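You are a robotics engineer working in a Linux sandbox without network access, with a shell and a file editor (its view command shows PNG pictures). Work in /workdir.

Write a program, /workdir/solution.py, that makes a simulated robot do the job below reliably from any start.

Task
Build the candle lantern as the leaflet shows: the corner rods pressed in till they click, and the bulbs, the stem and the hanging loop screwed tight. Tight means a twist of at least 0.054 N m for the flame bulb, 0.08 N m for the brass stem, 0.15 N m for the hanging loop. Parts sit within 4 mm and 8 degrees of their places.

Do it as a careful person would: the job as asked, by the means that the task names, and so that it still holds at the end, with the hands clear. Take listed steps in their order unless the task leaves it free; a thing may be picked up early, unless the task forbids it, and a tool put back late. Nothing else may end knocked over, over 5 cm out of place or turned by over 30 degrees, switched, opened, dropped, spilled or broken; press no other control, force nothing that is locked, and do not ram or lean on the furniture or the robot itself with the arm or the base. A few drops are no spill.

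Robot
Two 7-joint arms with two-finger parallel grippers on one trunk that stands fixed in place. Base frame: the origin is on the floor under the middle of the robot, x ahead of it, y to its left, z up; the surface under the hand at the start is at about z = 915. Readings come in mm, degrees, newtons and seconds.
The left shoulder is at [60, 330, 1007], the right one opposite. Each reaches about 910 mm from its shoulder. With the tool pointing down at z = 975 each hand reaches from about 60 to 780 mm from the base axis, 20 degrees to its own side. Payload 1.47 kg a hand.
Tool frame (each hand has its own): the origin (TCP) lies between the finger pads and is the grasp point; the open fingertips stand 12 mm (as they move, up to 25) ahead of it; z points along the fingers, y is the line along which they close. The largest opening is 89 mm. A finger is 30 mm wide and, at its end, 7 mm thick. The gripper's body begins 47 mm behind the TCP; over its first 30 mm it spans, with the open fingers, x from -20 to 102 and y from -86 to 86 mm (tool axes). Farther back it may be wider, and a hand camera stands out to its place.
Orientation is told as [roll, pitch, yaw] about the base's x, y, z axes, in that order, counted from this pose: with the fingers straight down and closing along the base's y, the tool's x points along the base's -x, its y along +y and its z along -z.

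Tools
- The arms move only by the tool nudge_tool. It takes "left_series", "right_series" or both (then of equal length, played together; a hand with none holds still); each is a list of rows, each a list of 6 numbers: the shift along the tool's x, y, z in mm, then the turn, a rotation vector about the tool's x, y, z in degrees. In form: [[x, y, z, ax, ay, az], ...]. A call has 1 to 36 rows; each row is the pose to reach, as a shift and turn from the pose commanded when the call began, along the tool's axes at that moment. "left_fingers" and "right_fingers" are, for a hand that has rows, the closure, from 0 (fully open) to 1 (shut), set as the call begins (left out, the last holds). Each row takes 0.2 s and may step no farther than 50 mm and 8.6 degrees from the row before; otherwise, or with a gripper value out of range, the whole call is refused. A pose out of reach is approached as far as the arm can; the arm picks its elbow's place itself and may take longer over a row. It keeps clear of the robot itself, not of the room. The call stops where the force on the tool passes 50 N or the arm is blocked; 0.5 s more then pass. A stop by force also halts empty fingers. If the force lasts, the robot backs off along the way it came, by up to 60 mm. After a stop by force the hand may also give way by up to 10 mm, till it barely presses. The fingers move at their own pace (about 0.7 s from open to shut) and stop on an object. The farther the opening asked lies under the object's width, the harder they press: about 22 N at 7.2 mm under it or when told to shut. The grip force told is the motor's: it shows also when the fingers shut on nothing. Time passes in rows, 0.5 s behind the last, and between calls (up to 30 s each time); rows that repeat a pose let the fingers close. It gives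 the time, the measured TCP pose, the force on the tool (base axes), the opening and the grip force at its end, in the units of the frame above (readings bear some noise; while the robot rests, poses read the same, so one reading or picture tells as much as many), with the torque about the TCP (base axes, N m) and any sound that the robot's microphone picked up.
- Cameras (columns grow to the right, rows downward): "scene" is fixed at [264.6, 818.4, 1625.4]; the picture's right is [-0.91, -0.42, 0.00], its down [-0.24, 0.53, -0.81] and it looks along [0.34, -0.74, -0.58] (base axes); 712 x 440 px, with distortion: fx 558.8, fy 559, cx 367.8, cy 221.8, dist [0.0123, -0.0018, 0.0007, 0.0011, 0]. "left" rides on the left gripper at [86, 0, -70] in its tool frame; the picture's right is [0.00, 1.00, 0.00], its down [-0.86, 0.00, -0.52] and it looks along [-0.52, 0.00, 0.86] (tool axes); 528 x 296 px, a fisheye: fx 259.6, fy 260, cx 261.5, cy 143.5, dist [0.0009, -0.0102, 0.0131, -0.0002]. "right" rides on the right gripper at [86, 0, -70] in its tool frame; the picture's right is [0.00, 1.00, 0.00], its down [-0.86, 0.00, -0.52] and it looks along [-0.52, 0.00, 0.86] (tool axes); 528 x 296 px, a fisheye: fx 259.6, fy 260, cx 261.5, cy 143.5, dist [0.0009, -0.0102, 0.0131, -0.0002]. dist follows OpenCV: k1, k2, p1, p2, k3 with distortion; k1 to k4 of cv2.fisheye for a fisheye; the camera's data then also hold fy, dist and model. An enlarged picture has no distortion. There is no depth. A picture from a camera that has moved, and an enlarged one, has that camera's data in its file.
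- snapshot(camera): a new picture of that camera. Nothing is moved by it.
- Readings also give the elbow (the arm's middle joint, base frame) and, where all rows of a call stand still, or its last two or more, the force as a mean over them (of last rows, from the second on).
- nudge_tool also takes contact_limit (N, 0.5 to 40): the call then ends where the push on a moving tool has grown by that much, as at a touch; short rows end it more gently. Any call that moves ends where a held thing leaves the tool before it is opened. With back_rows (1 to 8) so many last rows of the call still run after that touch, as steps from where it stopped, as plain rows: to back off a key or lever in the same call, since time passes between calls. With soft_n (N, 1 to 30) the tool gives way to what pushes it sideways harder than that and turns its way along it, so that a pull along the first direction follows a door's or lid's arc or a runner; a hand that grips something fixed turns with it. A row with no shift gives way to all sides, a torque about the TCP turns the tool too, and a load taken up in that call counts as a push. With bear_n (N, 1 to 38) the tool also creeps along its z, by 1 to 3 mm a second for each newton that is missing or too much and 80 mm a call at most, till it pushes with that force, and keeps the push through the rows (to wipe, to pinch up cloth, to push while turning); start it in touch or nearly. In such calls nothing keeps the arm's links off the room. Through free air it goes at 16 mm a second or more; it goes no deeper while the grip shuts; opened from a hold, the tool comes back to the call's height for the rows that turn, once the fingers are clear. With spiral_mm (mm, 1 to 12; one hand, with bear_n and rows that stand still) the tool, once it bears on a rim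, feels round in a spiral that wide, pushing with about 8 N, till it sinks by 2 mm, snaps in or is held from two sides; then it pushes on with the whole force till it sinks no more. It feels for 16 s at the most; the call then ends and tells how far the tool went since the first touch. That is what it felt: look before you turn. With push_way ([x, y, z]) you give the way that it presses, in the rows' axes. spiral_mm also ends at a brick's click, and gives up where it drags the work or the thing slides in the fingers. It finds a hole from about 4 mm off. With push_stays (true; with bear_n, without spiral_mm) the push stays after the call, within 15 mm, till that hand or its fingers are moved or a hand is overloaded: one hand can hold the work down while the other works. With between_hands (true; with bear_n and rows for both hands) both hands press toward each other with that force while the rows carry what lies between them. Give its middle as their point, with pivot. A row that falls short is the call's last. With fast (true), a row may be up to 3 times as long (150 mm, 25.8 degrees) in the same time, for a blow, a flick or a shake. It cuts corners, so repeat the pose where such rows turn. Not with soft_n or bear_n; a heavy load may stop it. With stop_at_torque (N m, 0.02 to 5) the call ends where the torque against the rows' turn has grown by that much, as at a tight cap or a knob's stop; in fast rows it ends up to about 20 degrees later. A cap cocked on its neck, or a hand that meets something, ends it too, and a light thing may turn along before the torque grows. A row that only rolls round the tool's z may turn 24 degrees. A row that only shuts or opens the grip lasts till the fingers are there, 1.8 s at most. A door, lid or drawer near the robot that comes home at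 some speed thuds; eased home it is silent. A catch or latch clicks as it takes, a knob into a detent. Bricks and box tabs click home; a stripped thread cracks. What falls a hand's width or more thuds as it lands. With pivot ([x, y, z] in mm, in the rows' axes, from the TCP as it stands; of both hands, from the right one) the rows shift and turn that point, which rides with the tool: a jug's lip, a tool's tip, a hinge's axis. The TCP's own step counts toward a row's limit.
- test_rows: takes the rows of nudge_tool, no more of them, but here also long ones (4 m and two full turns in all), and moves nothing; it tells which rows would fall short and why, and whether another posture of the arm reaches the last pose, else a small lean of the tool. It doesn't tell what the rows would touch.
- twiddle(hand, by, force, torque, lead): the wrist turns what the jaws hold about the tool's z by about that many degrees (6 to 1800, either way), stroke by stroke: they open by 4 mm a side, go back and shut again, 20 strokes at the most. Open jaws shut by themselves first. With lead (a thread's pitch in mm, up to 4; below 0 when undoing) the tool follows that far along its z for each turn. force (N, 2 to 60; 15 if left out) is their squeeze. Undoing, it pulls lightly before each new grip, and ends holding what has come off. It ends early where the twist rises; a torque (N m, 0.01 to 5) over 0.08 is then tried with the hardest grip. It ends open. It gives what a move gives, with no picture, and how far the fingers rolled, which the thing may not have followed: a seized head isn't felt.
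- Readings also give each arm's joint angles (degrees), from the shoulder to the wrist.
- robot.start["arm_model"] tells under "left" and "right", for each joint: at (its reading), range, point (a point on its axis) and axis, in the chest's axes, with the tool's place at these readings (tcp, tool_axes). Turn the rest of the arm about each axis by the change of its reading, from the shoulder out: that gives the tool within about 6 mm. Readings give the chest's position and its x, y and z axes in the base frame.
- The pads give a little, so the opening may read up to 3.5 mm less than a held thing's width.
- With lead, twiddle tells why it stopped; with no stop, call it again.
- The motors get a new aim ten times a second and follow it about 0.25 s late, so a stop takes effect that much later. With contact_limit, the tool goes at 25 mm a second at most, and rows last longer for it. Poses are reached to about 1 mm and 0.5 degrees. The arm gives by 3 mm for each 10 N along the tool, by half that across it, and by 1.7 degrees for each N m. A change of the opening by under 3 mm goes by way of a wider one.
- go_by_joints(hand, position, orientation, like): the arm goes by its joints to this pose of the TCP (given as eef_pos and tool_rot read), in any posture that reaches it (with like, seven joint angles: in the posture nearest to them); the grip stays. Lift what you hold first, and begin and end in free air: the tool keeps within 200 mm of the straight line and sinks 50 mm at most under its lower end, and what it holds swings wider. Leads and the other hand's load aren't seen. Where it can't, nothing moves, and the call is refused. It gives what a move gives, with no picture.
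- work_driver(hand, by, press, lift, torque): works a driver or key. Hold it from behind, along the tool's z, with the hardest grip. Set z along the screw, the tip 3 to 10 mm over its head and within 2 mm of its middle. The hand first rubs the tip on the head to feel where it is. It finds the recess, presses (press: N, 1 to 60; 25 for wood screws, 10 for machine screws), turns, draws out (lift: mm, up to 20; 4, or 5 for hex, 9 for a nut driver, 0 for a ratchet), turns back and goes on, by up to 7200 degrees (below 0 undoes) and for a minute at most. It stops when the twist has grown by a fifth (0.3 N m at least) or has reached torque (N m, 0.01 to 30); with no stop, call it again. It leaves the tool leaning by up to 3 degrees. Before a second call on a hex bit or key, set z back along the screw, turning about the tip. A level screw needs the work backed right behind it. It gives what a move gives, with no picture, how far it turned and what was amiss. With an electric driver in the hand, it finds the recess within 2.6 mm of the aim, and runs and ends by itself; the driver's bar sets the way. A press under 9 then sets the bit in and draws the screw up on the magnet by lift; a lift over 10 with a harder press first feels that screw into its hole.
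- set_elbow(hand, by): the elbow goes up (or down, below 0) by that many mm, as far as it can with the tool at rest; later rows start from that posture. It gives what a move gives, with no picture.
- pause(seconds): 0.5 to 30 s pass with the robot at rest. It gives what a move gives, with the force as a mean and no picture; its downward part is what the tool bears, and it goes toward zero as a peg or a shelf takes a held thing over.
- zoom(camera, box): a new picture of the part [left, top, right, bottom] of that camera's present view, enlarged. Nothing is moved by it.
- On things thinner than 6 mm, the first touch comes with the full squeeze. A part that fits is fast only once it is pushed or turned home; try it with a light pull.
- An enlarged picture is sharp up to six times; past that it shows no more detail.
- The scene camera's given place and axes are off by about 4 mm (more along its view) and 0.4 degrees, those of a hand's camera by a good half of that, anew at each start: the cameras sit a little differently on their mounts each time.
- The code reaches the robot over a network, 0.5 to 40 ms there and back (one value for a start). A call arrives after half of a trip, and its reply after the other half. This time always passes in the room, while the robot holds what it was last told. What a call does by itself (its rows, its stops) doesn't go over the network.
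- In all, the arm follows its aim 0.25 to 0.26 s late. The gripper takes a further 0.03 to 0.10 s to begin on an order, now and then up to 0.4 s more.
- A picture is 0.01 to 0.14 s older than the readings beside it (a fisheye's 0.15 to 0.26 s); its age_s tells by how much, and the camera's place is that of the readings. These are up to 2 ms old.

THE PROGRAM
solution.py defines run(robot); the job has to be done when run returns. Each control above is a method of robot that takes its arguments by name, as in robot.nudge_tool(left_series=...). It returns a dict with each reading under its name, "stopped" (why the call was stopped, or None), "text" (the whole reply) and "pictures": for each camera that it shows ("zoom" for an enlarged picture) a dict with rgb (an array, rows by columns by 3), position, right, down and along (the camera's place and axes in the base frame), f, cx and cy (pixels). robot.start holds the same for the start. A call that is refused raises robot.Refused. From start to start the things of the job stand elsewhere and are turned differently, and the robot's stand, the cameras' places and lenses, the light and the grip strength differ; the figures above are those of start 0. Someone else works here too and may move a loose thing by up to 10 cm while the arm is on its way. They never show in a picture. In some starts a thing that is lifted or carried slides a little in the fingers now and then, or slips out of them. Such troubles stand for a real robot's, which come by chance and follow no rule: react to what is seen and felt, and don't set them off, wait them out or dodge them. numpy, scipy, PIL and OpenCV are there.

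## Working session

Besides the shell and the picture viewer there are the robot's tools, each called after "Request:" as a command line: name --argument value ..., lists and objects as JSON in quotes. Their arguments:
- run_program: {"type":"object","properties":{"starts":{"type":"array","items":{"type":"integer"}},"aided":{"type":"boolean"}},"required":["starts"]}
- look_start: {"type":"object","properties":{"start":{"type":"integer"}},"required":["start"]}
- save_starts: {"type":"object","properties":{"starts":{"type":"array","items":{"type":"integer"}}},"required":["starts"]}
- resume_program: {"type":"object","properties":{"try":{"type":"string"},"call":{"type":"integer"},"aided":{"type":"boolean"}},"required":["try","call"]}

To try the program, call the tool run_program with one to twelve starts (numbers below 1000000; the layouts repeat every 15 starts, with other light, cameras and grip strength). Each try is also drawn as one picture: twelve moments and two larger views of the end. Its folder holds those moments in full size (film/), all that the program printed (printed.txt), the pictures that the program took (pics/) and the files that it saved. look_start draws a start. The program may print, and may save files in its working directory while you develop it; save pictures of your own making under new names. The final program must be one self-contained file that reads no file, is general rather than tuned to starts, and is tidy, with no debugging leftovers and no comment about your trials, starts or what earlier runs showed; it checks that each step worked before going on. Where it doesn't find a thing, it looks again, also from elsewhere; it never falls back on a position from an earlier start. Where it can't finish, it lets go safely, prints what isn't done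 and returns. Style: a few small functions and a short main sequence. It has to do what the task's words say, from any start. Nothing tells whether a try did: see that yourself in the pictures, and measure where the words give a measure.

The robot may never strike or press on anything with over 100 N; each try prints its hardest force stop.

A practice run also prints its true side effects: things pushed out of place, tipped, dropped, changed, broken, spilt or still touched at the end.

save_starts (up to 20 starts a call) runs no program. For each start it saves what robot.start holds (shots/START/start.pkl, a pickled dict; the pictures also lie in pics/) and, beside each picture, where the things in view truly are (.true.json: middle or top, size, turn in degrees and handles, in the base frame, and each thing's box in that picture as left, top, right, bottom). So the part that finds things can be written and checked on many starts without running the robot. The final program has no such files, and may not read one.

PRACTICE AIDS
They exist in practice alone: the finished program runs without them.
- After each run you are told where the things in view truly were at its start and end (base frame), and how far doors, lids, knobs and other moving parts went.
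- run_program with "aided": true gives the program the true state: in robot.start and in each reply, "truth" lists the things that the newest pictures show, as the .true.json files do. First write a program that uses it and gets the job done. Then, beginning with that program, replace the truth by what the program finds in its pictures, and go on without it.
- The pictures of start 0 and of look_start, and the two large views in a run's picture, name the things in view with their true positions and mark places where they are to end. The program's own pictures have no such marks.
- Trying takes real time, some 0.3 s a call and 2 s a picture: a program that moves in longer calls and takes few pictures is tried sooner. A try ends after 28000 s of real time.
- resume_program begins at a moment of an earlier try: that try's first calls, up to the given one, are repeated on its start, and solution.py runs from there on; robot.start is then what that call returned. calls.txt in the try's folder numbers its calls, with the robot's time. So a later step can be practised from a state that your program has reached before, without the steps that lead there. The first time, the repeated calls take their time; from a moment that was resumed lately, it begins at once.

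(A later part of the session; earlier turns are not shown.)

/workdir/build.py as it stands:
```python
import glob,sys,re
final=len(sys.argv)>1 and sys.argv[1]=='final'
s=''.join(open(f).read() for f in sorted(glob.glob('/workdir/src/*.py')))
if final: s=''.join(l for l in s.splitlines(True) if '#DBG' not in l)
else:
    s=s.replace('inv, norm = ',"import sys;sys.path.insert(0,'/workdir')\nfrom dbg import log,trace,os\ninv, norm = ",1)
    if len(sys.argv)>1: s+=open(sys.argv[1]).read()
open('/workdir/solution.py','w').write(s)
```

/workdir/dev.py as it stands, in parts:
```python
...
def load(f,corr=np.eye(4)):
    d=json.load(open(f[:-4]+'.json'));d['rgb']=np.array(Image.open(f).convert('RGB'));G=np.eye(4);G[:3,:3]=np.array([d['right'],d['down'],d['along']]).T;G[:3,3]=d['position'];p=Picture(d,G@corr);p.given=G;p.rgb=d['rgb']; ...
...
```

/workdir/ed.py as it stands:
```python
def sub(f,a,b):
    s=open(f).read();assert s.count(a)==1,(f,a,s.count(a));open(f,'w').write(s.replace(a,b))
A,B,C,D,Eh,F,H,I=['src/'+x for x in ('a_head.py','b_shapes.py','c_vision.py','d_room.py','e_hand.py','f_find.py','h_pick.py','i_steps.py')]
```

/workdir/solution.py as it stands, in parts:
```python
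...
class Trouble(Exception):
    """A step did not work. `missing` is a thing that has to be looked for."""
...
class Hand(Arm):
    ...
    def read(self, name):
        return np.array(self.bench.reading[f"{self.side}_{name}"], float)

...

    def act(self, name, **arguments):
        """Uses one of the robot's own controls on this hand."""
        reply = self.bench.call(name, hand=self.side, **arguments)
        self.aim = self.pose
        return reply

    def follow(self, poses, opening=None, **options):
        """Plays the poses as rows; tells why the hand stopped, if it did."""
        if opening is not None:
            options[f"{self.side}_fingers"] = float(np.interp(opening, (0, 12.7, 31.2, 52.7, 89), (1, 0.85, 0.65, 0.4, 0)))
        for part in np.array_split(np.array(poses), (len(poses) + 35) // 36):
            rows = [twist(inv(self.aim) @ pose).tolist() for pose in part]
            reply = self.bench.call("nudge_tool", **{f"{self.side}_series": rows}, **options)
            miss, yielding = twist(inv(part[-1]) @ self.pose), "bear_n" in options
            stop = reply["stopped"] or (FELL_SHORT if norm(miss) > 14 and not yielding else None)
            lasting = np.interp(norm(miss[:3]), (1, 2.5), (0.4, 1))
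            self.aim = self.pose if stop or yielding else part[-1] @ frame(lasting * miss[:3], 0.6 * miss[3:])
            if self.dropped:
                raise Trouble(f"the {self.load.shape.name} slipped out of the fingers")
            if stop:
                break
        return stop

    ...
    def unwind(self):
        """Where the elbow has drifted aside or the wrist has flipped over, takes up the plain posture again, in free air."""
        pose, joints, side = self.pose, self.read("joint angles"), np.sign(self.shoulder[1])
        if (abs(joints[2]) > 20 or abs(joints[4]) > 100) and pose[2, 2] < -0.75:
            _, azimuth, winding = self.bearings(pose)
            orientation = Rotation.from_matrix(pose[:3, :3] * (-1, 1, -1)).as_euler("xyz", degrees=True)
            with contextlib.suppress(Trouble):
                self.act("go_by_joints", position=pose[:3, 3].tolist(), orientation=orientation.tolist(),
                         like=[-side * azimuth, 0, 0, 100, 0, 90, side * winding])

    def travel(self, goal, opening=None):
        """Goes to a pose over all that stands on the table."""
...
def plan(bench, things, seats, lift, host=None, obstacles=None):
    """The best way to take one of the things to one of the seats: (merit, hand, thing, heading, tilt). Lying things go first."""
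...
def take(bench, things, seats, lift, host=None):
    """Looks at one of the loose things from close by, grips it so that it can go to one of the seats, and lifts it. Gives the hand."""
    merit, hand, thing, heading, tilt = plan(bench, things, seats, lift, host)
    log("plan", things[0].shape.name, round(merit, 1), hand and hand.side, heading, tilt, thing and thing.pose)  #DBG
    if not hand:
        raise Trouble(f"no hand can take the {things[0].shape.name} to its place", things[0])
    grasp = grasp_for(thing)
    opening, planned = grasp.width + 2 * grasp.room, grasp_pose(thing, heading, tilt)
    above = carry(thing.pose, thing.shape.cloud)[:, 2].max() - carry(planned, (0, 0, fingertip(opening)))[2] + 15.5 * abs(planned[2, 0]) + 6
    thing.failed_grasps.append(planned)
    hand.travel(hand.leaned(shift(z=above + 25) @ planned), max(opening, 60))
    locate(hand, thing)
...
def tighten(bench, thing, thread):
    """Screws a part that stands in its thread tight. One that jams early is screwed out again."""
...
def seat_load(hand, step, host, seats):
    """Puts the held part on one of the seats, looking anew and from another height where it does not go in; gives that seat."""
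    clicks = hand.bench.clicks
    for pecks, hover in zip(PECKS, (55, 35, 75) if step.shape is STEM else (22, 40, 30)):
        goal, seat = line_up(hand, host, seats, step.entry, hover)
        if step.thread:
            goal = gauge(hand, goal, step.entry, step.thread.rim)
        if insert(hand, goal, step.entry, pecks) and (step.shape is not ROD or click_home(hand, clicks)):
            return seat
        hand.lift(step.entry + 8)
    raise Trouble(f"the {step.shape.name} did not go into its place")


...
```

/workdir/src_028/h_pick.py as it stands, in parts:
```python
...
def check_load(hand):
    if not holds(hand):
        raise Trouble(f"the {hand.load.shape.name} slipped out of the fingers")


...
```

```bash
cd /workdir; cat src/c_vision.py; head -c 1500 runs/034_start132/calls.txt; ls runs/034_start132 | head -50
```

```text
# ---------------------------------------------------------------- seeing

def softstep(value, width):
    return np.clip(0.5 + value / width, 0, 1)


class Picture:
    """An enlarged picture, taken from a pose. `blockers` are the (shape, pose) pairs that stand in its view."""

    def __init__(self, data, pose, blockers=()):
        self.pose, self.blockers = pose, list(blockers)
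        self.focal, self.centre = data["f"], np.array([data["cx"], data["cy"]]) - 0.3
        self.image = cv2.GaussianBlur(np.asarray(data["rgb"], np.float32), (0, 0), 0.9)
        self.cache = {}

    @property
    def eye(self):
        return self.pose[:3, 3]

    def project(self, points):
        local = (points - self.eye) @ self.pose[:3, :3]
        return local[..., :2] / np.maximum(local[..., 2:], 1.0) * self.focal + self.centre

    def grain(self, point):
        """Millimetres per pixel at a point."""
        return max((point - self.eye) @ self.pose[:3, 2], 1.0) / self.focal

    def frames(self, pixels, margin=3):
        return ((pixels > margin) & (pixels < np.array(self.image.shape[1::-1]) - 1 - margin)).all(-1)

    def shows(self, points, others=()):
        shown = self.frames(self.project(points))
        for shape, pose in [*self.blockers, *others]:
            if shown.any():
                shown[shown] = ~shape.hides(carry(inv(pose), points[shown]), carry(inv(pose), self.eye))
        return shown

    def normals(self, points, directions):
        along = unit(self.project(points + 0.1 * directions) - self.project(points))
        return np.c_[-along[:, 1], along[:, 0]]

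    def edge_maps(self, scale):
        """For eight directions, how clearly (0 to 255) an edge runs near each pixel of the picture shrunk by `scale`."""
        if scale not in self.cache:
            small = cv2.resize(self.image, None, fx=1 / scale, fy=1 / scale, interpolation=cv2.INTER_AREA)
            dx, dy = cv2.Scharr(small, -1, 1, 0) / 32, cv2.Scharr(small, -1, 0, 1) / 32
            slope = np.array([norm(dx * np.cos(a) + dy * np.sin(a), axis=2) for a in np.radians(np.arange(8) * 22.5)])
            slope = np.maximum(slope - np.roll(slope, 4, 0) - 1.5, 0)
            self.cache[scale] = (255 * slope / (slope + 5)).astype(np.uint8)
        return self.cache[scale]

    def colour_maps(self):
        """How pale, grey, yellow and tan (0 to 255) each pixel is beside the table's pinkish wood."""
        if "colours" not in self.cache:
            red, green, blue = np.log(cv2.GaussianBlur(self.image, (0, 0), 1) + 10).transpose(2, 0, 1)
            pink, gold = red - green, green - blue
            wood = (gold < 0.3) & (green > np.percentile(green, 35))
            wood &= pink >= np.percentile(pink[wood], 40)
            gold -= np.median(gold[wood])
            yellow, tan = softstep(gold - 0.2, 0.1), softstep(gold - 0.08, 0.08)
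            tint, light = np.median(pink[wood]), green - np.median(green[wood])
            plain = softstep(tint - min(0.055, 0.4 * tint) - pink, 0.04)
            pale, grey = plain * softstep(light + 0.45, 0.2), np.maximum(plain * softstep(0.1 - light, 0.1), softstep(-0.35 - light, 0.2))
            self.cache["colours"] = (255 * np.array([pale * (1 - yellow), grey * (1 - yellow), yellow, tan])).astype(np.uint8)
        return self.cache["colours"]

    def nearest_edges(self, pixels, normals, span):
        """The distance along each normal to the clearest edge within `span` pixels, and its strength."""
        steps = np.arange(-span - 2, span + 3.0)
        grid = (pixels[:, None] + normals[:, None] * steps[:, None]).astype(np.float32)
        side = np.c_[normals[:, 1], -normals[:, 0]][:, None].astype(np.float32)
        strip = sum(cv2.remap(self.image, grid + k * side, None, cv2.INTER_CUBIC, borderMode=cv2.BORDER_REPLICATE) for k in (-1.5, 0, 1.5)) / 3
        slope = norm(strip[:, 2:] - strip[:, :-2], axis=2) / 2
        before, here, after = slope[:, :-2], slope[:, 1:-1], slope[:, 2:]
        peaks = np.where((here >= before) & (here > after), here, 0)
        best = np.arange(len(pixels)), np.argmax(peaks / (peaks + 10) * np.exp(-(steps[2:-2] / (span + 1)) ** 2), 1)
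        bend = np.minimum(before[best] - 2 * here[best] + after[best], -1e-6)
        return steps[2:-2][best[1]] + np.clip((before[best] - after[best]) / (2 * bend), -0.5, 0.5), peaks[best]


def sample(maps, layers, picture, points, offsets, scale=1):
    """The mean (0 to 1) of the maps under the points for each offset of the points, and the share of them in the picture."""
    turn = picture.pose[:3, :3].astype(np.float32)
    x, y, z = np.moveaxis((points - picture.eye).astype(np.float32) @ turn + (offsets.astype(np.float32) @ turn)[:, None], -1, 0)
    zoom = picture.focal / scale / np.maximum(z, 1)
    column, row = ((c * zoom + (middle + 0.5) / scale).astype(int) for c, middle in zip((x, y), picture.centre.astype(np.float32)))
    inside = (column > 0) & (row > 0) & (column < maps.shape[2]) & (row < maps.shape[1])
    values = maps[layers, row * inside, column * inside] * inside
    return values.sum(1) / 255 / np.maximum(inside.sum(1), 1), inside.mean(1)


@functools.cache
def sketch(shape, direction):
    """A shape's edge points with their directions and its face points with their colours, as seen from afar."""
    eye = shape.middle + 450 * unit(np.array(direction))
    return shape.outline(np.eye(4), eye, 70 + int(shape.radius)), shape.face(eye, 14 + int(shape.radius / 4))


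def edge_score(picture, points, directions, offsets, step):
    """How clearly the picture shows these edges at each offset (NaN where they are out of view)."""
    if len(points) < 9:
        return np.full(len(offsets), np.nan)
    scale = int(np.clip(0.7 * step / picture.grain(points.mean(0)), 1, 8))
    layers = np.rint(bearing(picture.normals(points, directions).T) / 22.5).astype(int) % 8
    value, share = sample(picture.edge_maps(scale), layers, picture, points, offsets, scale)
    return np.where(share > 0.5, value, np.nan)


def likeness(shape, pose, picture, offsets, step):
    """How well colours and edges show the shape at the pose plus each offset (NaN where it is out of view)."""
    scores = np.full(len(offsets), np.nan)
    live = picture.frames(picture.project(carry(pose, shape.middle) + offsets), -40)
    (points, directions), (face, colours) = sketch(shape, tuple(np.rint(8 * unit(carry(inv(pose), picture.eye) - shape.middle))))
    if live.any() and len(face):
        weight, share = sample(picture.colour_maps(), colours, picture, carry(pose, face), offsets[live])
        scores[live] = np.where(share > 0.6, 0, np.nan)
        likely = (share > 0.6) & (weight > 0.25)
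        live[live] = likely
        if live.any():
            edges = edge_score(picture, carry(pose, points), directions @ pose[:3, :3].T, offsets[live], step)
            scores[live] = edges * np.minimum(0.4 + weight[likely], 1)
    return scores


def scan(shape, stances, pictures, area, step=2.5, others=()):
    """Places on the table where the pictures together show the shape in one of the stances: (score, pose), best first."""
    xs, ys = (np.arange(low, high, step) for low, high in area)
    grid = np.stack([*np.meshgrid(xs, ys, indexing="ij"), np.zeros((len(xs), len(ys)))], -1)
    size = int(130 / step)
    best, which = np.zeros(grid.shape[:2]), np.zeros(grid.shape[:2], int)
    sparse, middle = max(1, int(8 / step)), carry(stances[0], shape.middle)[2]
    probes = grid[::sparse, ::sparse] + (0, 0, TABLE + middle)
    open_to = [np.kron(picture.shows(probes.reshape(-1, 3), others).reshape(probes.shape[:2]), np.ones((sparse, sparse), bool))[:len(xs), :len(ys)]
               for picture in pictures]
    for number, stance in enumerate(stances):
        total, views = np.zeros_like(best), np.zeros_like(best)
        for picture, seen in zip(pictures, open_to):
            scores = np.full_like(best, np.nan)
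            for i, j in itertools.product(range(0, len(xs), size), range(0, len(ys), size)):
                cell = grid[i:i + size, j:j + size]
                if not seen[i:i + size, j:j + size].any():
                    continue
                centre = cell.mean((0, 1))
                scores[i:i + size, j:j + size] = likeness(shape, shift(*centre[:2], TABLE) @ stance, picture,
                                                          (cell - centre).reshape(-1, 3), step).reshape(cell.shape[:2])
            seen = seen & np.isfinite(scores)
            scores = np.nan_to_num(scores)
            total += seen * (0.15 * scores + 0.85 * ndimage.maximum_filter(scores, 2 * int(5 / step) + 1))
            views += seen
        total /= views + 0.2
        which[total > best] = number
        best = np.maximum(best, total)
    peaks = np.argwhere((best == ndimage.maximum_filter(best, int(20 / step) | 1)) & (best > 0.15))
    found = [(best[i, j], shift(xs[i], ys[j], TABLE) @ stances[which[i, j]]) for i, j in peaks]
    return sorted(found, key=lambda item: -item[0])


def snap(shape, poses, pictures, axes, reach, step, others=()):
    """Of the poses, shifted along the axes within `reach`, the one that the pictures show best."""
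    marks = np.arange(-reach, reach + 0.01, step)
    offsets = np.array(list(itertools.product(marks, repeat=len(axes)))) @ np.asarray(axes, float)
    scores = np.zeros((len(poses), len(offsets)))
    for (number, pose), picture in itertools.product(enumerate(poses), pictures):
        points, directions = shape.outline(pose, picture.eye, 70 + int(shape.radius))
        shown = picture.shows(points, others)
        scores[number] += np.nan_to_num(edge_score(picture, points[shown], directions[shown], offsets, step))
    number, best = np.unravel_index(np.argmax(scores - 1e-4 * norm(offsets, axis=1)), scores.shape)
    return shift(*offsets[best]) @ poses[number]


def match(shape, pose, picture, span, others=()):
    """The shape's visible edge points, their normals in the picture, and the misses and strengths of the edges found there."""
    points, directions = shape.outline(pose, picture.eye, 250 + int(5 * shape.radius))
    shown = picture.shows(points, others)
    points, normals = points[shown], picture.normals(points[shown], directions[shown])
    if not len(points):
        return points, normals, np.zeros(0), np.zeros(0)
    pixels = int(np.clip(np.ceil(span / picture.grain(points.mean(0))), 2, 16))
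    return points, normals, *picture.nearest_edges(picture.project(points), normals, pixels)


def fit(shape, pose, pictures, freedom, axes=np.eye(3), pivot=None, others=(), spans=(2.5, 1.6, 1.0, 0.7, 0.5)):
    """Lays the shape's edges onto the pictures' edges. `freedom` is how far the pose may be off along and about the axes.
    Gives the pose and the share of the shape's edges that the pictures confirm."""
    pivot = carry(pose, shape.middle) if pivot is None else pivot
    basis = np.kron(np.eye(2), axes) * freedom
    first, state, share = pose, np.zeros(6), 0.0
    for span in spans:
        rows, misses, weights, grains = [], [], [], []
        for picture in pictures:
            points, normals, miss, strength = match(shape, pose, picture, span, others)
            slope = np.stack([((picture.project(points + 0.1 * e) - picture.project(points)) * normals).sum(1) * 10 for e in np.eye(3)], 1)
            rows.append(np.c_[slope, np.radians(np.cross(points - pivot, slope))] @ basis)
            misses.append(miss)
            weights.append(softstep(strength - 3, 3))
            grains.append(np.full(len(miss), picture.grain(pivot)))
        rows, misses, weights, grains = map(np.concatenate, (rows, misses, weights, grains))
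        if len(rows) < 20:
            return first, 0.0
        change, scatter = np.zeros(6), np.maximum(0.3 * span / grains, 0.5)
        for _ in range(6):
            trust = 0.1 * weights / (scatter ** 2 + (misses - rows @ change) ** 2)
            change = np.linalg.solve(rows.T * trust @ rows + np.eye(6), rows.T * trust @ misses - state)
        state += change
        pose = moved(first, basis @ state, pivot)
        share = np.mean(weights * (abs(misses - rows @ change) < np.maximum(0.35 / grains, 1.0)))
    return pose, share


ON_TABLE = (10, 10, 0, 0, 0, 10)


def turns(shape, pose, within, step):
    """The pose turned about the vertical through its middle, as far as that shows on the shape."""
    period = shape.period if lean(pose) < 8 else 360
    within = min(within, period / 2)
    return [moved(pose, np.array([0, 0, 0, 0, 0, angle]), carry(pose, shape.middle))
            for angle in (np.arange(-within, within + 0.01, step) if period else [0])]


def pin_down(shape, pose, picture, reach=10.0, others=()):
    """The exact pose of a thing that is about at this pose and at this height."""
    pose = snap(shape, turns(shape, pose, 8 + 200 / shape.radius, 150 / shape.radius), [picture], np.eye(3)[:2], reach, 1.0, others)
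    return fit(shape, pose, [picture], ON_TABLE, others=others)
1 0.0 s zoom
2 0.2 s zoom
3 3.6 s nudge_tool
4 6.9 s nudge_tool
5 8.1 s nudge_tool
6 10.9 s nudge_tool
7 13.8 s nudge_tool
8 16.5 s nudge_tool
9 17.7 s nudge_tool
10 17.7 s zoom
11 20.1 s nudge_tool
12 22.0 s nudge_tool
13 22.0 s zoom
14 23.9 s nudge_tool
15 25.1 s go_by_joints
16 26.3 s nudge_tool
17 26.3 s zoom
18 28.7 s nudge_tool
19 30.6 s nudge_tool
20 30.6 s zoom
21 32.8 s nudge_tool
22 35.0 s nudge_tool
23 36.1 s nudge_tool
24 36.1 s zoom
25 38.2 s nudge_tool
26 39.4 s nudge_tool
27 39.4 s zoom
28 41.2 s nudge_tool
29 43.2 s nudge_tool
30 44.3 s nudge_tool
31 44.4 s zoom
32 46.0 s nudge_tool
33 47.1 s nudge_tool
34 47.1 s zoom
35 49.8 s nudge_tool
36 52.3 s nudge_tool
37 53.5 s nudge_tool
38 55.6 s nudge_tool
39 56.8 s nudge_tool
40 56.8 s zoom
41 59.0 s nudge_tool
42 60.9 s nudge_tool
43 60.9 s zoom
44 62.7 s nudge_tool
45 64.0 s go_by_joints
46 65.2 s nudge_tool
47 65.2 s zoom
48 66.9 s nudge_tool
49 68.0 s nudge_tool
50 68.1 s zoom
51 70.1 s nudge_tool
52 72.0 s nudge_tool
53 73.2 s nudge_tool
54 73.2 s zoom
55 76.0 s nudge_tool
56 78.0 s go_by_joints
57 79.1 s nudge_tool
58 79.2 s zoom
59 81.2 s nudge_tool
60 83.1 s nudge_tool
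61 84.3 s nudge_tool
62 84.3 s zoom
63 85.9 s nudge_tool
64 87.0 s nudge_tool
65 87.1 s zoom
66 89.7 s nudge_tool
67 92.5 s nudge_tool
68 95.1 s nudge_tool
69 96.2 s nudge_tool
70 96.3 s zoom
71 98.8 s nudge_tool
72 100.6 s go_by_joints
73 102.3 s nudge_tool
74 103.8 s go_by_joints
75 105.0 s nudge_tool
76 107.7 s nudge_tool
77 109.8 s nudge_calls.txt
film
film.png
log.txt
o087_locate.jpg
o110_inspect.jpg
o119_locate.jpg
o143_inspect.jpg
o163_inspect.jpg
o168_locate.jpg
o181_locate.jpg
o184_locate.jpg
o199_locate.jpg
pics
printed.txt
solution.py
trace.txt
zooms.pkl
```

```bash
cd /workdir; grep -n -E "small|rosette" runs/031_start135/log.txt | cut -c1-520 | head -14; grep -n -E "small|rosette" runs/028_start120/log.txt | cut -c1-520 | head -8; cat runs/031_start135/printed.txt
```

```text
9:49 80s small [[spacer 1.7 586 245 0] [bulb 1.54 412 -68 0] [bulb 1.53 491 -214 0] [loop 1.52 331 -218 0] [sleeve 1.49 324 -123 0] [sleeve 1.46 534 -293 0] [sleeve 1.46 344 124 0] [bulb 1.45 469 49 0] [sleeve 1.34 755 -148 0] [bulb 1.31 388 67 96] [rosette 1.06 588 246 0] [bulb 1.01 325 -122 0] [bulb 0.99 534 -292 0] [loop 0.97 380 250 0]]
127:341 782s small [[rosette 1.65 385 61 0]]
128:341 782s room rosette 30.2 166.8
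186:463 1055s room rosette 30.2 166.6
187:463 1055s plan rosette 30.2 left 285 0 <385.1,61.5,0.0 y-0.4 l0.0>
188:467 1062s locate rosette <385.2,61.0,0.0 y-2.1 l0.0> 0.88 [0.17 -0.51]
190:472 1068s took rosette left 0 o 36.2 g 26.8 [0.41 0.17 25.2]
192:476 1072s load rosette [-0.95 0.05 1.27 -0.52 2.38 -0] 0.92 <537.7,123.9,266.9 y50.9 l2.3>
195:481 1079s check rosette [-0.11 1.46 0.96 0.29 0.31 -0.06] 0.82
9:57 87s small [[spacer 1.71 586 245 0] [bulb 1.52 413 -67 0] [bulb 1.51 490 -213 0] [sleeve 1.51 344 125 0] [sleeve 1.5 534 -293 0] [loop 1.49 331 -216 0] [sleeve 1.48 324 -122 0] [bulb 1.45 470 49 0] [sleeve 1.35 755 -149 0] [bulb 1.35 389 66 96] [rosette 1.05 587 245 0] [bulb 0.98 533 -291 0] [bulb 0.97 345 125 0] [bulb 0.96 325 -122 0]]
The lantern is built.
```

```bash
cd /workdir; python3 - <<'E'
from ed import *
sub(Eh,'''    def act(self, name, **arguments):''','''    def check_load(self):
        if self.dropped:
            raise Trouble(f"the {self.load.shape.name} slipped out of the fingers")

    def act(self, name, **arguments):''')
sub(Eh,'''            if self.dropped:
                raise Trouble(f"the {self.load.shape.name} slipped out of the fingers")
            if stop:''','''            self.check_load()
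            if stop:''')
sub(Eh,'''90, side * winding])
''','''90, side * winding])
            self.check_load()
''')
sub(I,'''    if step.thread:
        tighten(bench, thing, step.thread)
''','''    if step.thread:
        tighten(bench, thing, step.thread)
    print(f"The {step.shape.name} is in its place" + (f", tight after {thing.screwed:.0f} degrees." if step.thread else "."))
''')
E
python3 build.py; timeout 200 python3 mock.py 031_start129 | tail -3 | cut -c1-300
python3 build.py final; cat > lint.py <<'E'
import ast,re,builtins,symtable
src=open('solution.py').read();t=ast.parse(src)
names=[n.id for n in ast.walk(t) if isinstance(n,ast.Name) and isinstance(n.ctx,ast.Load)]+[n.attr for n in ast.walk(t) if isinstance(n,ast.Attribute) and isinstance(n.ctx,ast.Load)]
for n in ast.walk(t):
    if isinstance(n,(ast.FunctionDef,ast.ClassDef)) and n.name not in names and not n.name.startswith('__'): print('unused def',n.name)
    if isinstance(n,ast.FunctionDef):
        st={x.id for x in ast.walk(n) if isinstance(x,ast.Name) and isinstance(x.ctx,ast.Store)}|{a.arg for a in n.args.args};ld={x.id for x in ast.walk(n) if isinstance(x,ast.Name) and isinstance(x.ctx,ast.Load)}
        u=[x for x in st-ld if not x.startswith('_') and x!='self']
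        if u: print('unused local',n.name,u)
    if isinstance(n,ast.Attribute) and isinstance(n.ctx,ast.Store) and n.attr not in names: print('unused attr',n.attr)
for n in t.body:
    if isinstance(n,ast.Assign):
        for x in ast.walk(n):
            if isinstance(x,ast.Name) and isinstance(x.ctx,ast.Store) and x.id not in names: print('unused const',x.id)
import solution
def walk(s):
    for y in s.get_symbols():
        if y.is_global() and y.is_referenced() and not hasattr(solution,y.get_name()) and not hasattr(builtins,y.get_name()): print('undefined',s.get_name(),y.get_name())
    for c in s.get_children(): walk(c)
walk(symtable.symtable(src,'s','exec'))
print(len(src.splitlines()),'lines; longest',max(map(len,src.splitlines())))
print(re.findall(r'.*(?:DBG|log\(|trace\(|open\(|trial|truth|layout|[Ss]tart \d).*',src)[:10])
E
python3 lint.py
```

```text
The lantern is built.
== 129 60 s
base 30.8 right 90 0; set down base <480.0,-25.0,-6.0 y-29.7 l0.0> [-0.5 -0.4 -0.2]; rosette 32.7 right 45 0; set down rosette <355.0,180.0,-4.0 y13.4 l0.0> [-0.5 -0.4 -0.2]; loop 30.6 left 180 0; set down loop <355.0,345.0,-4.0 y32.9 l0.0> [0.2 -0.1 -0.2]; spacer 32.6 left 315 0; cross 28.8 left 0 
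unused local take ['merit']
unused def run
undefined top k
undefined top a
undefined top b
undefined top part
undefined top hole
undefined top solid
undefined top angles
undefined top angle
undefined top self
undefined top points
1739 lines; longest 160
['            red, green, blue = np.log(cv2.GaussianBlur(self.image, (0, 0), 1) + 10).transpose(2, 0, 1)']
```

```bash
cd /workdir; python3 - <<'E'
from ed import *
sub(H,'    merit, hand, thing, heading, tilt = plan(','    _, hand, thing, heading, tilt = plan(')
sub(H,'round(merit, 1), hand and','round(_, 1), hand and')
E
python3 build.py final; python3 lint.py | grep -v "undefined top"; rm -rf src_035; cp -r src src_035; cp solution.py final_035.py; md5sum solution.py
```

```text
unused def run
1739 lines; longest 160
['            red, green, blue = np.log(cv2.GaussianBlur(self.image, (0, 0), 1) + 10).transpose(2, 0, 1)']
b3533264628e2665f1c9b0127768ee61  solution.py
```

Request:
run_program --starts '[136,137,138,139,140,141,142,143]'

```text
start 136: the program ran to its end; ended at 3754 s after 1837 calls; force stops 0; side effects: none; picture: runs/035_start136/film.png
truly, at the start (base frame, mm): lantern base middle [616.0, 57.0, 951.0], turned 82.0 degrees; brass spacer middle [494.0, 198.0, 926.0], turned 133.0 degrees; candle arm cross middle [662.0, 321.0, 945.0], turned -59.0 degrees; candle sleeve middle [391.0, 33.0, 937.0], turned -101.0 degrees; candle sleeve middle [471.0, -57.0, 937.0], turned 62.0 degrees; candle sleeve middle [487.0, -128.0, 937.0], turned 65.0 degrees; candle sleeve middle [581.0, -360.0, 937.0], turned -158.0 degrees; arched top frame middle [433.0, 357.0, 945.0], turned 3.0 degrees; brass rosette middle [480.0, 30.0, 919.0], turned 2.0 degrees; flame bulb middle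 [390.0, -67.0, 944.0], turned 160.0 degrees; corner rod middle [697.0, -124.0, 1004.0], turned 178.0 degrees; flame bulb middle [338.0, -276.0, 944.0], turned -55.0 degrees; corner rod middle [696.0, -173.0, 1004.0], turned 178.0 degrees; flame bulb middle [507.0, -263.0, 944.0], turned -76.0 degrees; corner rod middle [695.0, -223.0, 1004.0], turned 178.0 degrees; flame bulb middle [489.0, -325.0, 944.0], turned -93.0 degrees
truly, at the end (base frame, mm): lantern base middle [390.0, 136.0, 951.0], turned 90.0 degrees; brass spacer middle [391.0, 136.0, 935.0], turned 115.0 degrees; candle arm cross middle [390.0, 136.0, 976.0], turned -91.0 degrees; candle sleeve middle [391.0, 182.0, 983.0], turned -117.0 degrees; candle sleeve middle [436.0, 136.0, 983.0], turned 79.0 degrees; candle sleeve middle [389.0, 90.0, 983.0], turned 74.0 degrees; candle sleeve middle [344.0, 137.0, 983.0], turned -97.0 degrees; arched top frame middle [433.0, 357.0, 945.0], turned 3.0 degrees; brass rosette middle [504.0, -185.0, 919.0], turned -52.0 degrees; flame bulb middle [436.0, 135.0, 1024.0], turned 0.0 degrees; corner rod middle [697.0, -123.0, 1004.0], turned 178.0 degrees; flame bulb middle [389.0, 90.0, 1024.0], turned 167.0 degrees; corner rod middle [696.0, -173.0, 1004.0], turned 178.0 degrees; flame bulb middle [391.0, 182.0, 1024.0], turned 160.0 degrees; corner rod middle [456.0, 70.0, 1012.0], turned 164.0 degrees; flame bulb middle [344.0, 137.0, 1024.0], turned 144.0 degrees
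The spacer is in its place.
The cross is in its place.
The sleeve is in its place.
The sleeve is in its place.
The sleeve is in its place.
The sleeve is in its place.
The bulb is in its place, tight after 905 degrees.
The bulb is in its place, tight after 891 degrees.
The bulb is in its place, tight after 891 degrees.
The bulb is in its place, tight after 890 degrees.
The rod is in its place.
Trying again: the rod slipped out of the fingers.
Trying again: the rod is not where it was.
Trying again: the rod is not where it was.
Trying again: the rod is not where it was.
Trying again: the rod is not where it was.
Trying again: the rod is not where it was.
Trying again: the rod is not where it was.
Gave up: the rod is not where it was. Not done: rod, rod, rod, stem, top frame, rosette, loop.

start 137: the program ran to its end; ended at 1371 s after 700 calls; force stops 0; side effects: none; picture: runs/035_start137/film.png
truly, at the start (base frame, mm): lantern base middle [519.0, 130.0, 951.0], turned -144.0 degrees; brass spacer middle [744.0, 132.0, 926.0], turned 3.0 degrees; candle arm cross middle [663.0, 366.0, 945.0], turned 106.0 degrees; candle sleeve middle [758.0, -232.0, 937.0], turned -38.0 degrees; candle sleeve middle [667.0, 16.0, 937.0], turned 95.0 degrees; candle sleeve middle [770.0, -67.0, 937.0], turned -154.0 degrees; candle sleeve middle [355.0, -178.0, 937.0], turned -127.0 degrees; arched top frame middle [464.0, 378.0, 945.0], turned -74.0 degrees; brass rosette middle [686.0, 168.0, 919.0], turned -82.0 degrees; flame bulb middle [369.0, 7.0, 944.0], turned -75.0 degrees; corner rod middle [646.0, -83.0, 1004.0], turned 168.0 degrees; flame bulb middle [326.0, 167.0, 944.0], turned 143.0 degrees; corner rod middle [635.0, -132.0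, 1004.0], turned 168.0 degrees; flame bulb middle [330.0, -93.0, 944.0], turned -63.0 degrees; corner rod middle [625.0, -181.0, 1004.0], turned 168.0 degrees; flame bulb middle [502.0, -170.0, 944.0], turned 97.0 degrees
truly, at the end (base frame, mm): lantern base middle [519.0, 130.0, 951.0], turned -144.0 degrees; brass spacer middle [519.0, 130.0, 935.0], turned -115.0 degrees; candle arm cross middle [519.0, 131.0, 976.0], turned 36.0 degrees; candle sleeve middle [492.0, 168.0, 983.0], turned 10.0 degrees; candle sleeve middle [546.0, 93.0, 983.0], turned 100.0 degrees; candle sleeve middle [556.0, 157.0, 983.0], turned -120.0 degrees; candle sleeve middle [482.0, 103.0, 983.0], turned -103.0 degrees; arched top frame middle [519.0, 130.0, 1111.0], turned -54.0 degrees; brass rosette middle [518.0, 130.0, 1145.0], turned -16.0 degrees; flame bulb middle [491.0, 168.0, 1024.0], turned 130.0 degrees; corner rod middle [533.0, 223.0, 1012.0], turned -174.0 degrees; flame bulb middle [556.0, 158.0, 1024.0], turned -26.0 degrees; corner rod middle [611.0, 116.0, 1012.0], turned -171.0 degrees; flame bulb middle [482.0, 103.0, 1024.0], turned 128.0 degrees; corner rod middle [505.0, 38.0, 1012.0], turned 159.0 degrees; flame bulb middle [546.0, 93.0, 1024.0], turned -48.0 degrees
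The spacer is in its place.
The cross is in its place.
The sleeve is in its place.
The sleeve is in its place.
The sleeve is in its place.
The sleeve is in its place.
The bulb is in its place, tight after 905 degrees.
The bulb is in its place, tight after 891 degrees.
The bulb is in its place, tight after 891 degrees.
The bulb is in its place, tight after 884 degrees.
The rod is in its place.
The rod is in its place.
The rod is in its place.
The rod is in its place.
The stem is in its place, tight after 1414 degrees.
Trying again: the top frame is not where it was.
The top frame is in its place.
The rosette is in its place.
The loop is in its place, tight after 1579 degrees.
The lantern is built.

start 138: the program ran to its end; ended at 1452 s after 797 calls; force stops 0; side effects: none; picture: runs/035_start138/film.png
truly, at the start (base frame, mm): lantern base middle [654.0, -26.0, 951.0], turned 67.0 degrees; brass spacer middle [506.0, 0.0, 926.0], turned 11.0 degrees; candle arm cross middle [664.0, 307.0, 945.0], turned -131.0 degrees; candle sleeve middle [698.0, -260.0, 937.0], turned -114.0 degrees; candle sleeve middle [403.0, -69.0, 937.0], turned -74.0 degrees; candle sleeve middle [520.0, -183.0, 937.0], turned 13.0 degrees; candle sleeve middle [331.0, -244.0, 937.0], turned -7.0 degrees; arched top frame middle [455.0, 290.0, 945.0], turned -99.0 degrees; brass rosette middle [518.0, -83.0, 919.0], turned 173.0 degrees; flame bulb middle [336.0, -364.0, 926.0], turned -79.0 degrees; corner rod middle [592.0, -205.0, 1004.0], turned 180.0 degrees; flame bulb middle [513.0, -264.0, 944.0], turned 168.0 degrees; corner rod middle [592.0, -255.0, 1004.0], turned 180.0 degrees; flame bulb middle [501.0, -369.0, 944.0], turned -60.0 degrees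; corner rod middle [592.0, -305.0, 1004.0], turned 180.0 degrees; flame bulb middle [368.0, -162.0, 944.0], turned -81.0 degrees
truly, at the end (base frame, mm): lantern base middle [433.0, 76.0, 951.0], turned -148.0 degrees; brass spacer middle [433.0, 75.0, 935.0], turned 10.0 degrees; candle arm cross middle [432.0, 76.0, 976.0], turned -148.0 degrees; candle sleeve middle [408.0, 115.0, 983.0], turned -53.0 degrees; candle sleeve middle [471.0, 100.0, 983.0], turned -60.0 degrees; candle sleeve middle [457.0, 37.0, 983.0], turned 75.0 degrees; candle sleeve middle [394.0, 52.0, 983.0], turned 26.0 degrees; arched top frame middle [433.0, 76.0, 1111.0], turned -148.0 degrees; brass rosette middle [433.0, 76.0, 1145.0], turned -171.0 degrees; flame bulb middle [393.0, 52.0, 1024.0], turned -26.0 degrees; corner rod middle [412.0, -15.0, 1012.0], turned 167.0 degrees; flame bulb middle [408.0, 115.0, 1024.0], turned -79.0 degrees; corner rod middle [342.0, 97.0, 1012.0], turned -179.0 degrees; flame bulb middle [457.0, 37.0, 1024.0], turned -147.0 degrees; corner rod middle [524.0, 55.0, 1012.0], turned -102.0 degrees; flame bulb middle [471.0, 101.0, 1024.0], turned 115.0 degrees
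The spacer is in its place.
The cross is in its place.
The sleeve is in its place.
The sleeve is in its place.
The sleeve is in its place.
The sleeve is in its place.
The bulb is in its place, tight after 906 degrees.
The bulb is in its place, tight after 899 degrees.
The bulb is in its place, tight after 885 degrees.
The bulb is in its place, tight after 899 degrees.
The rod is in its place.
The rod is in its place.
The rod is in its place.
The rod is in its place.
The stem is in its place, tight after 1439 degrees.
The top frame is in its place.
The rosette is in its place.
The loop is in its place, tight after 1584 degrees.
The lantern is built.

start 139: the program ran to its end; ended at 1393 s after 762 calls; force stops 0; side effects: none; picture: runs/035_start139/film.png
truly, at the start (base frame, mm): lantern base middle [522.0, 114.0, 951.0], turned 168.0 degrees; brass spacer middle [604.0, 253.0, 926.0], turned -86.0 degrees; candle arm cross middle [614.0, 398.0, 945.0], turned -88.0 degrees; candle sleeve middle [482.0, 259.0, 937.0], turned -160.0 degrees; candle sleeve middle [346.0, -26.0, 937.0], turned -31.0 degrees; candle sleeve middle [371.0, 95.0, 937.0], turned -177.0 degrees; candle sleeve middle [755.0, -180.0, 937.0], turned -163.0 degrees; arched top frame middle [420.0, 412.0, 945.0], turned -140.0 degrees; brass rosette middle [332.0, 218.0, 919.0], turned 140.0 degrees; flame bulb middle [713.0, 78.0, 944.0], turned -175.0 degrees; corner rod middle [631.0, -52.0, 1004.0], turned 180.0 degrees; flame bulb middle [305.0, 97.0, 944.0], turned 147.0 degrees; corner rod middle [630.0, -102.0, 1004.0], turned 180.0 degrees; flame bulb middle [324.0, -113.0, 944.0], turned 94.0 degrees; corner rod middle [630.0, -152.0, 1004.0],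 turned 180.0 degrees; flame bulb middle [529.0, -104.0, 944.0], turned 23.0 degrees
truly, at the end (base frame, mm): lantern base middle [522.0, 114.0, 951.0], turned 168.0 degrees; brass spacer middle [522.0, 113.0, 935.0], turned -170.0 degrees; candle arm cross middle [522.0, 114.0, 976.0], turned -102.0 degrees; candle sleeve middle [478.0, 124.0, 983.0], turned -169.0 degrees; candle sleeve middle [513.0, 69.0, 983.0], turned -32.0 degrees; candle sleeve middle [567.0, 105.0, 983.0], turned -179.0 degrees; candle sleeve middle [532.0, 160.0, 983.0], turned -128.0 degrees; arched top frame middle [522.0, 114.0, 1111.0], turned 168.0 degrees; brass rosette middle [522.0, 114.0, 1145.0], turned 141.0 degrees; flame bulb middle [532.0, 159.0, 1024.0], turned 12.0 degrees; corner rod middle [601.0, 165.0, 1012.0], turned -146.0 degrees; flame bulb middle [567.0, 105.0, 1024.0], turned -9.0 degrees; corner rod middle [471.0, 192.0, 1012.0], turned -176.0 degrees; flame bulb middle [477.0, 124.0, 1024.0], turned -53.0 degrees; corner rod middle [573.0, 36.0, 1012.0], turned 151.0 degrees; flame bulb middle [513.0, 69.0, 1024.0], turned -155.0 degrees
The spacer is in its place.
The cross is in its place.
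The sleeve is in its place.
The sleeve is in its place.
The sleeve is in its place.
The sleeve is in its place.
The bulb is in its place, tight after 905 degrees.
The bulb is in its place, tight after 891 degrees.
The bulb is in its place, tight after 885 degrees.
The bulb is in its place, tight after 906 degrees.
The rod is in its place.
The rod is in its place.
The rod is in its place.
The rod is in its place.
The stem is in its place, tight after 1425 degrees.
The top frame is in its place.
The rosette is in its place.
The loop is in its place, tight after 1569 degrees.
The lantern is built.

start 140: the program ran to its end; ended at 1272 s after 665 calls; force stops 0; side effects: none; picture: runs/035_start140/film.png
truly, at the start (base frame, mm): lantern base middle [530.0, 119.0, 951.0], turned -89.0 degrees; brass spacer middle [669.0, 151.0, 926.0], turned 139.0 degrees; candle arm cross middle [670.0, 373.0, 945.0], turned 10.0 degrees; candle sleeve middle [390.0, -265.0, 937.0], turned -44.0 degrees; candle sleeve middle [482.0, -118.0, 937.0], turned 132.0 degrees; candle sleeve middle [704.0, 42.0, 937.0], turned 100.0 degrees; candle sleeve middle [328.0, -197.0, 937.0], turned -96.0 degrees; arched top frame middle [501.0, 368.0, 945.0], turned 93.0 degrees; brass rosette middle [362.0, 188.0, 919.0], turned 143.0 degrees; flame bulb middle [385.0, 251.0, 944.0], turned -154.0 degrees; corner rod middle [599.0, -36.0, 1004.0], turned -171.0 degrees; flame bulb middle [532.0, -224.0, 944.0], turned -25.0 degrees; corner rod middle [607.0, -85.0, 1004.0], turned -171.0 degrees; flame bulb middle [418.0, 14.0, 944.0], turned -64.0 degrees; corner rod middle [615.0, -135.0, 1004.0], turned -171.0 degrees; flame bulb middle [328.0, -6.0, 944.0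], turned -101.0 degrees
truly, at the end (base frame, mm): lantern base middle [530.0, 119.0, 951.0], turned -89.0 degrees; brass spacer middle [530.0, 119.0, 935.0], turned 71.0 degrees; candle arm cross middle [530.0, 118.0, 976.0], turned 0.0 degrees; candle sleeve middle [576.0, 119.0, 983.0], turned -13.0 degrees; candle sleeve middle [484.0, 118.0, 983.0], turned 120.0 degrees; candle sleeve middle [530.0, 164.0, 983.0], turned 109.0 degrees; candle sleeve middle [531.0, 73.0, 983.0], turned -67.0 degrees; arched top frame middle [529.0, 119.0, 1111.0], turned 91.0 degrees; brass rosette middle [529.0, 119.0, 1145.0], turned -175.0 degrees; flame bulb middle [530.0, 72.0, 1024.0], turned 12.0 degrees; corner rod middle [594.0, 186.0, 1012.0], turned -147.0 degrees; flame bulb middle [576.0, 119.0, 1024.0], turned 143.0 degrees; corner rod middle [597.0, 54.0, 1012.0], turned 169.0 degrees; flame bulb middle [530.0, 164.0, 1024.0], turned 176.0 degrees; corner rod middle [462.0, 184.0, 1012.0], turned -172.0 degrees; flame bulb middle [484.0, 118.0, 1024.0], turned 103.0 degrees
The spacer is in its place.
The cross is in its place.
The sleeve is in its place.
The sleeve is in its place.
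The sleeve is in its place.
The sleeve is in its place.
The bulb is in its place, tight after 884 degrees.
The bulb is in its place, tight after 906 degrees.
The bulb is in its place, tight after 899 degrees.
The bulb is in its place, tight after 891 degrees.
The rod is in its place.
The rod is in its place.
The rod is in its place.
The rod is in its place.
The stem is in its place, tight after 1514 degrees.
The top frame is in its place.
The rosette is in its place.
The loop is in its place, tight after 1488 degrees.
The lantern is built.

start 141: the program ran to its end; ended at 1455 s after 782 calls; force stops 0; side effects: none; picture: runs/035_start141/film.png
truly, at the start (base frame, mm): lantern base middle [542.0, 40.0, 951.0], turned -89.0 degrees; brass spacer middle [693.0, -36.0, 926.0], turned 93.0 degrees; candle arm cross middle [631.0, 358.0, 945.0], turned 170.0 degrees; candle sleeve middle [582.0, -79.0, 937.0], turned 35.0 degrees; candle sleeve middle [753.0, -11.0, 937.0], turned -5.0 degrees; candle sleeve middle [509.0, -197.0, 937.0], turned 96.0 degrees; candle sleeve middle [583.0, -204.0, 937.0], turned -136.0 degrees; arched top frame middle [436.0, 288.0, 945.0], turned 167.0 degrees; brass rosette middle [397.0, 156.0, 919.0], turned 178.0 degrees; flame bulb middle [478.0, 184.0, 926.0], turned 97.0 degrees; corner rod middle [651.0, -151.0, 1004.0], turned -179.0 degrees; flame bulb middle [296.0, 62.0, 944.0], turned -144.0 degrees; corner rod middle [652.0, -201.0, 1004.0], turned -179.0 degrees; flame bulb middle [535.0, -88.0, 944.0], turned 179.0 degrees; corner rod middle [652.0, -251.0, 1004.0], turned -179.0 degrees; flame bulb middle [582.0, -289.0, 944.0], turned -143.0 degrees
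truly, at the end (base frame, mm): lantern base middle [486.0, 35.0, 951.0], turned -88.0 degrees; brass spacer middle [486.0, 35.0, 935.0], turned 160.0 degrees; candle arm cross middle [486.0, 35.0, 976.0], turned 92.0 degrees; candle sleeve middle [485.0, 81.0, 983.0], turned 52.0 degrees; candle sleeve middle [531.0, 36.0, 983.0], turned -3.0 degrees; candle sleeve middle [440.0, 33.0, 983.0], turned 131.0 degrees; candle sleeve middle [487.0, -11.0, 983.0], turned 105.0 degrees; arched top frame middle [486.0, 35.0, 1111.0], turned -179.0 degrees; brass rosette middle [486.0, 35.0, 1145.0], turned 37.0 degrees; flame bulb middle [484.0, 81.0, 1024.0], turned -5.0 degrees; corner rod middle [550.0, 103.0, 1012.0], turned -149.0 degrees; flame bulb middle [440.0, 34.0, 1024.0], turned 25.0 degrees; corner rod middle [554.0, -29.0, 1012.0], turned 151.0 degrees; flame bulb middle [532.0, 36.0, 1024.0], turned 19.0 degrees; corner rod middle [418.0, 99.0, 1012.0], turned 169.0 degrees; flame bulb middle [487.0, -11.0, 1024.0], turned -64.0 degrees
The spacer is in its place.
The cross is in its place.
The sleeve is in its place.
The sleeve is in its place.
The sleeve is in its place.
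The sleeve is in its place.
The bulb is in its place, tight after 899 degrees.
The bulb is in its place, tight after 884 degrees.
The bulb is in its place, tight after 884 degrees.
The bulb is in its place, tight after 899 degrees.
The rod is in its place.
The rod is in its place.
The rod is in its place.
The rod is in its place.
The stem is in its place, tight after 1425 degrees.
The top frame is in its place.
The rosette is in its place.
The loop is in its place, tight after 1555 degrees.
The lantern is built.

start 142: the program ran to its end; ended at 1500 s after 812 calls; force stops 0; side effects: none; picture: runs/035_start142/film.png
truly, at the start (base frame, mm): lantern base middle [622.0, 30.0, 951.0], turned -80.0 degrees; brass spacer middle [343.0, 177.0, 926.0], turned -87.0 degrees; candle arm cross middle [681.0, 252.0, 945.0], turned -162.0 degrees; candle sleeve middle [540.0, -357.0, 937.0], turned 35.0 degrees; candle sleeve middle [423.0, -11.0, 937.0], turned -160.0 degrees; candle sleeve middle [492.0, -132.0, 937.0], turned -10.0 degrees; candle sleeve middle [457.0, -360.0, 937.0], turned -24.0 degrees; arched top frame middle [450.0, 349.0, 945.0], turned 163.0 degrees; brass rosette middle [453.0, 140.0, 919.0], turned -94.0 degrees; flame bulb middle [340.0, -149.0, 944.0], turned -43.0 degrees; corner rod middle [640.0, -125.0, 1004.0], turned 180.0 degrees; flame bulb middle [544.0, -97.0, 944.0], turned 19.0 degrees; corner rod middle [640.0, -175.0, 1004.0], turned 180.0 degrees; flame bulb middle [354.0, -47.0, 944.0], turned 165.0 degrees; corner rod middle [640.0, -225.0, 1004.0], turned 180.0 degrees; flame bulb middle [721.0, -260.0, 944.0], turned 81.0 degrees
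truly, at the end (base frame, mm): lantern base middle [510.0, 46.0, 951.0], turned -72.0 degrees; brass spacer middle [511.0, 45.0, 935.0], turned -129.0 degrees; candle arm cross middle [510.0, 46.0, 976.0], turned 108.0 degrees; candle sleeve middle [497.0, 89.0, 983.0], turned 90.0 degrees; candle sleeve middle [525.0, 2.0, 983.0], turned -132.0 degrees; candle sleeve middle [554.0, 60.0, 983.0], turned 11.0 degrees; candle sleeve middle [467.0, 32.0, 983.0], turned 10.0 degrees; arched top frame middle [509.0, 46.0, 1111.0], turned 108.0 degrees; brass rosette middle [509.0, 46.0, 1145.0], turned -95.0 degrees; flame bulb middle [467.0, 31.0, 1024.0], turned 164.0 degrees; corner rod middle [552.0, 129.0, 1012.0], turned -145.0 degrees; flame bulb middle [525.0, 2.0, 1024.0], turned -150.0 degrees; corner rod middle [593.0, 4.0, 1012.0], turned 149.0 degrees; flame bulb middle [496.0, 89.0, 1024.0], turned -10.0 degrees; corner rod middle [427.0, 88.0, 1012.0], turned 166.0 degrees; flame bulb middle [554.0, 60.0, 1024.0], turned -57.0 degrees
The spacer is in its place.
The cross is in its place.
The sleeve is in its place.
The sleeve is in its place.
The sleeve is in its place.
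The sleeve is in its place.
The bulb is in its place, tight after 884 degrees.
The bulb is in its place, tight after 906 degrees.
The bulb is in its place, tight after 884 degrees.
The bulb is in its place, tight after 884 degrees.
The rod is in its place.
The rod is in its place.
The rod is in its place.
The rod is in its place.
The stem is in its place, tight after 1424 degrees.
The top frame is in its place.
The rosette is in its place.
The loop is in its place, tight after 1567 degrees.
The lantern is built.

start 143: the program ran to its end; ended at 1418 s after 747 calls; force stops 0; side effects: none; picture: runs/035_start143/film.png
truly, at the start (base frame, mm): lantern base middle [624.0, 222.0, 951.0], turned 85.0 degrees; brass spacer middle [403.0, 149.0, 926.0], turned 54.0 degrees; candle arm cross middle [657.0, 496.0, 945.0], turned -55.0 degrees; candle sleeve middle [330.0, -148.0, 937.0], turned -152.0 degrees; candle sleeve middle [298.0, 109.0, 937.0], turned -21.0 degrees; candle sleeve middle [767.0, -1.0, 937.0], turned -148.0 degrees; candle sleeve middle [485.0, -174.0, 937.0], turned 137.0 degrees; arched top frame middle [441.0, 512.0, 945.0], turned -26.0 degrees; brass rosette middle [350.0, 230.0, 919.0], turned -51.0 degrees; flame bulb middle [345.0, 150.0, 944.0], turned -131.0 degrees; corner rod middle [614.0, 13.0, 1004.0], turned 178.0 degrees; flame bulb middle [503.0, 13.0, 944.0], turned -130.0 degrees; corner rod middle [613.0, -37.0, 1004.0], turned 178.0 degrees; flame bulb middle [697.0, -78.0, 944.0], turned 85.0 degrees; corner rod middle [611.0, -87.0, 1004.0], turned 178.0 degrees; flame bulb middle [504.0, -71.0, 944.0], turned -66.0 degrees
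truly, at the end (base frame, mm): lantern base middle [540.0, 156.0, 951.0], turned -50.0 degrees; brass spacer middle [540.0, 156.0, 935.0], turned 17.0 degrees; candle arm cross middle [540.0, 156.0, 976.0], turned -140.0 degrees; candle sleeve middle [570.0, 121.0, 983.0], turned -108.0 degrees; candle sleeve middle [505.0, 127.0, 983.0], turned 5.0 degrees; candle sleeve middle [576.0, 186.0, 983.0], turned -127.0 degrees; candle sleeve middle [511.0, 191.0, 983.0], turned 177.0 degrees; arched top frame middle [540.0, 155.0, 1111.0], turned -140.0 degrees; brass rosette middle [540.0, 156.0, 1145.0], turned -73.0 degrees; flame bulb middle [576.0, 186.0, 1024.0], turned 66.0 degrees; corner rod middle [633.0, 148.0, 1012.0], turned -152.0 degrees; flame bulb middle [511.0, 192.0, 1024.0], turned 76.0 degrees; corner rod middle [548.0, 249.0, 1012.0], turned -152.0 degrees; flame bulb middle [505.0, 127.0, 1024.0], turned -87.0 degrees; corner rod middle [447.0, 164.0, 1012.0], turned 174.0 degrees; flame bulb middle [570.0, 121.0, 1024.0], turned 153.0 degrees
The spacer is in its place.
The cross is in its place.
The sleeve is in its place.
The sleeve is in its place.
The sleeve is in its place.
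The sleeve is in its place.
The bulb is in its place, tight after 905 degrees.
The bulb is in its place, tight after 905 degrees.
The bulb is in its place, tight after 891 degrees.
The bulb is in its place, tight after 898 degrees.
The rod is in its place.
The rod is in its place.
The rod is in its place.
The rod is in its place.
The stem is in its place, tight after 1424 degrees.
The top frame is in its place.
The rosette is in its place.
The loop is in its place, tight after 1559 degrees.
The lantern is built.
```

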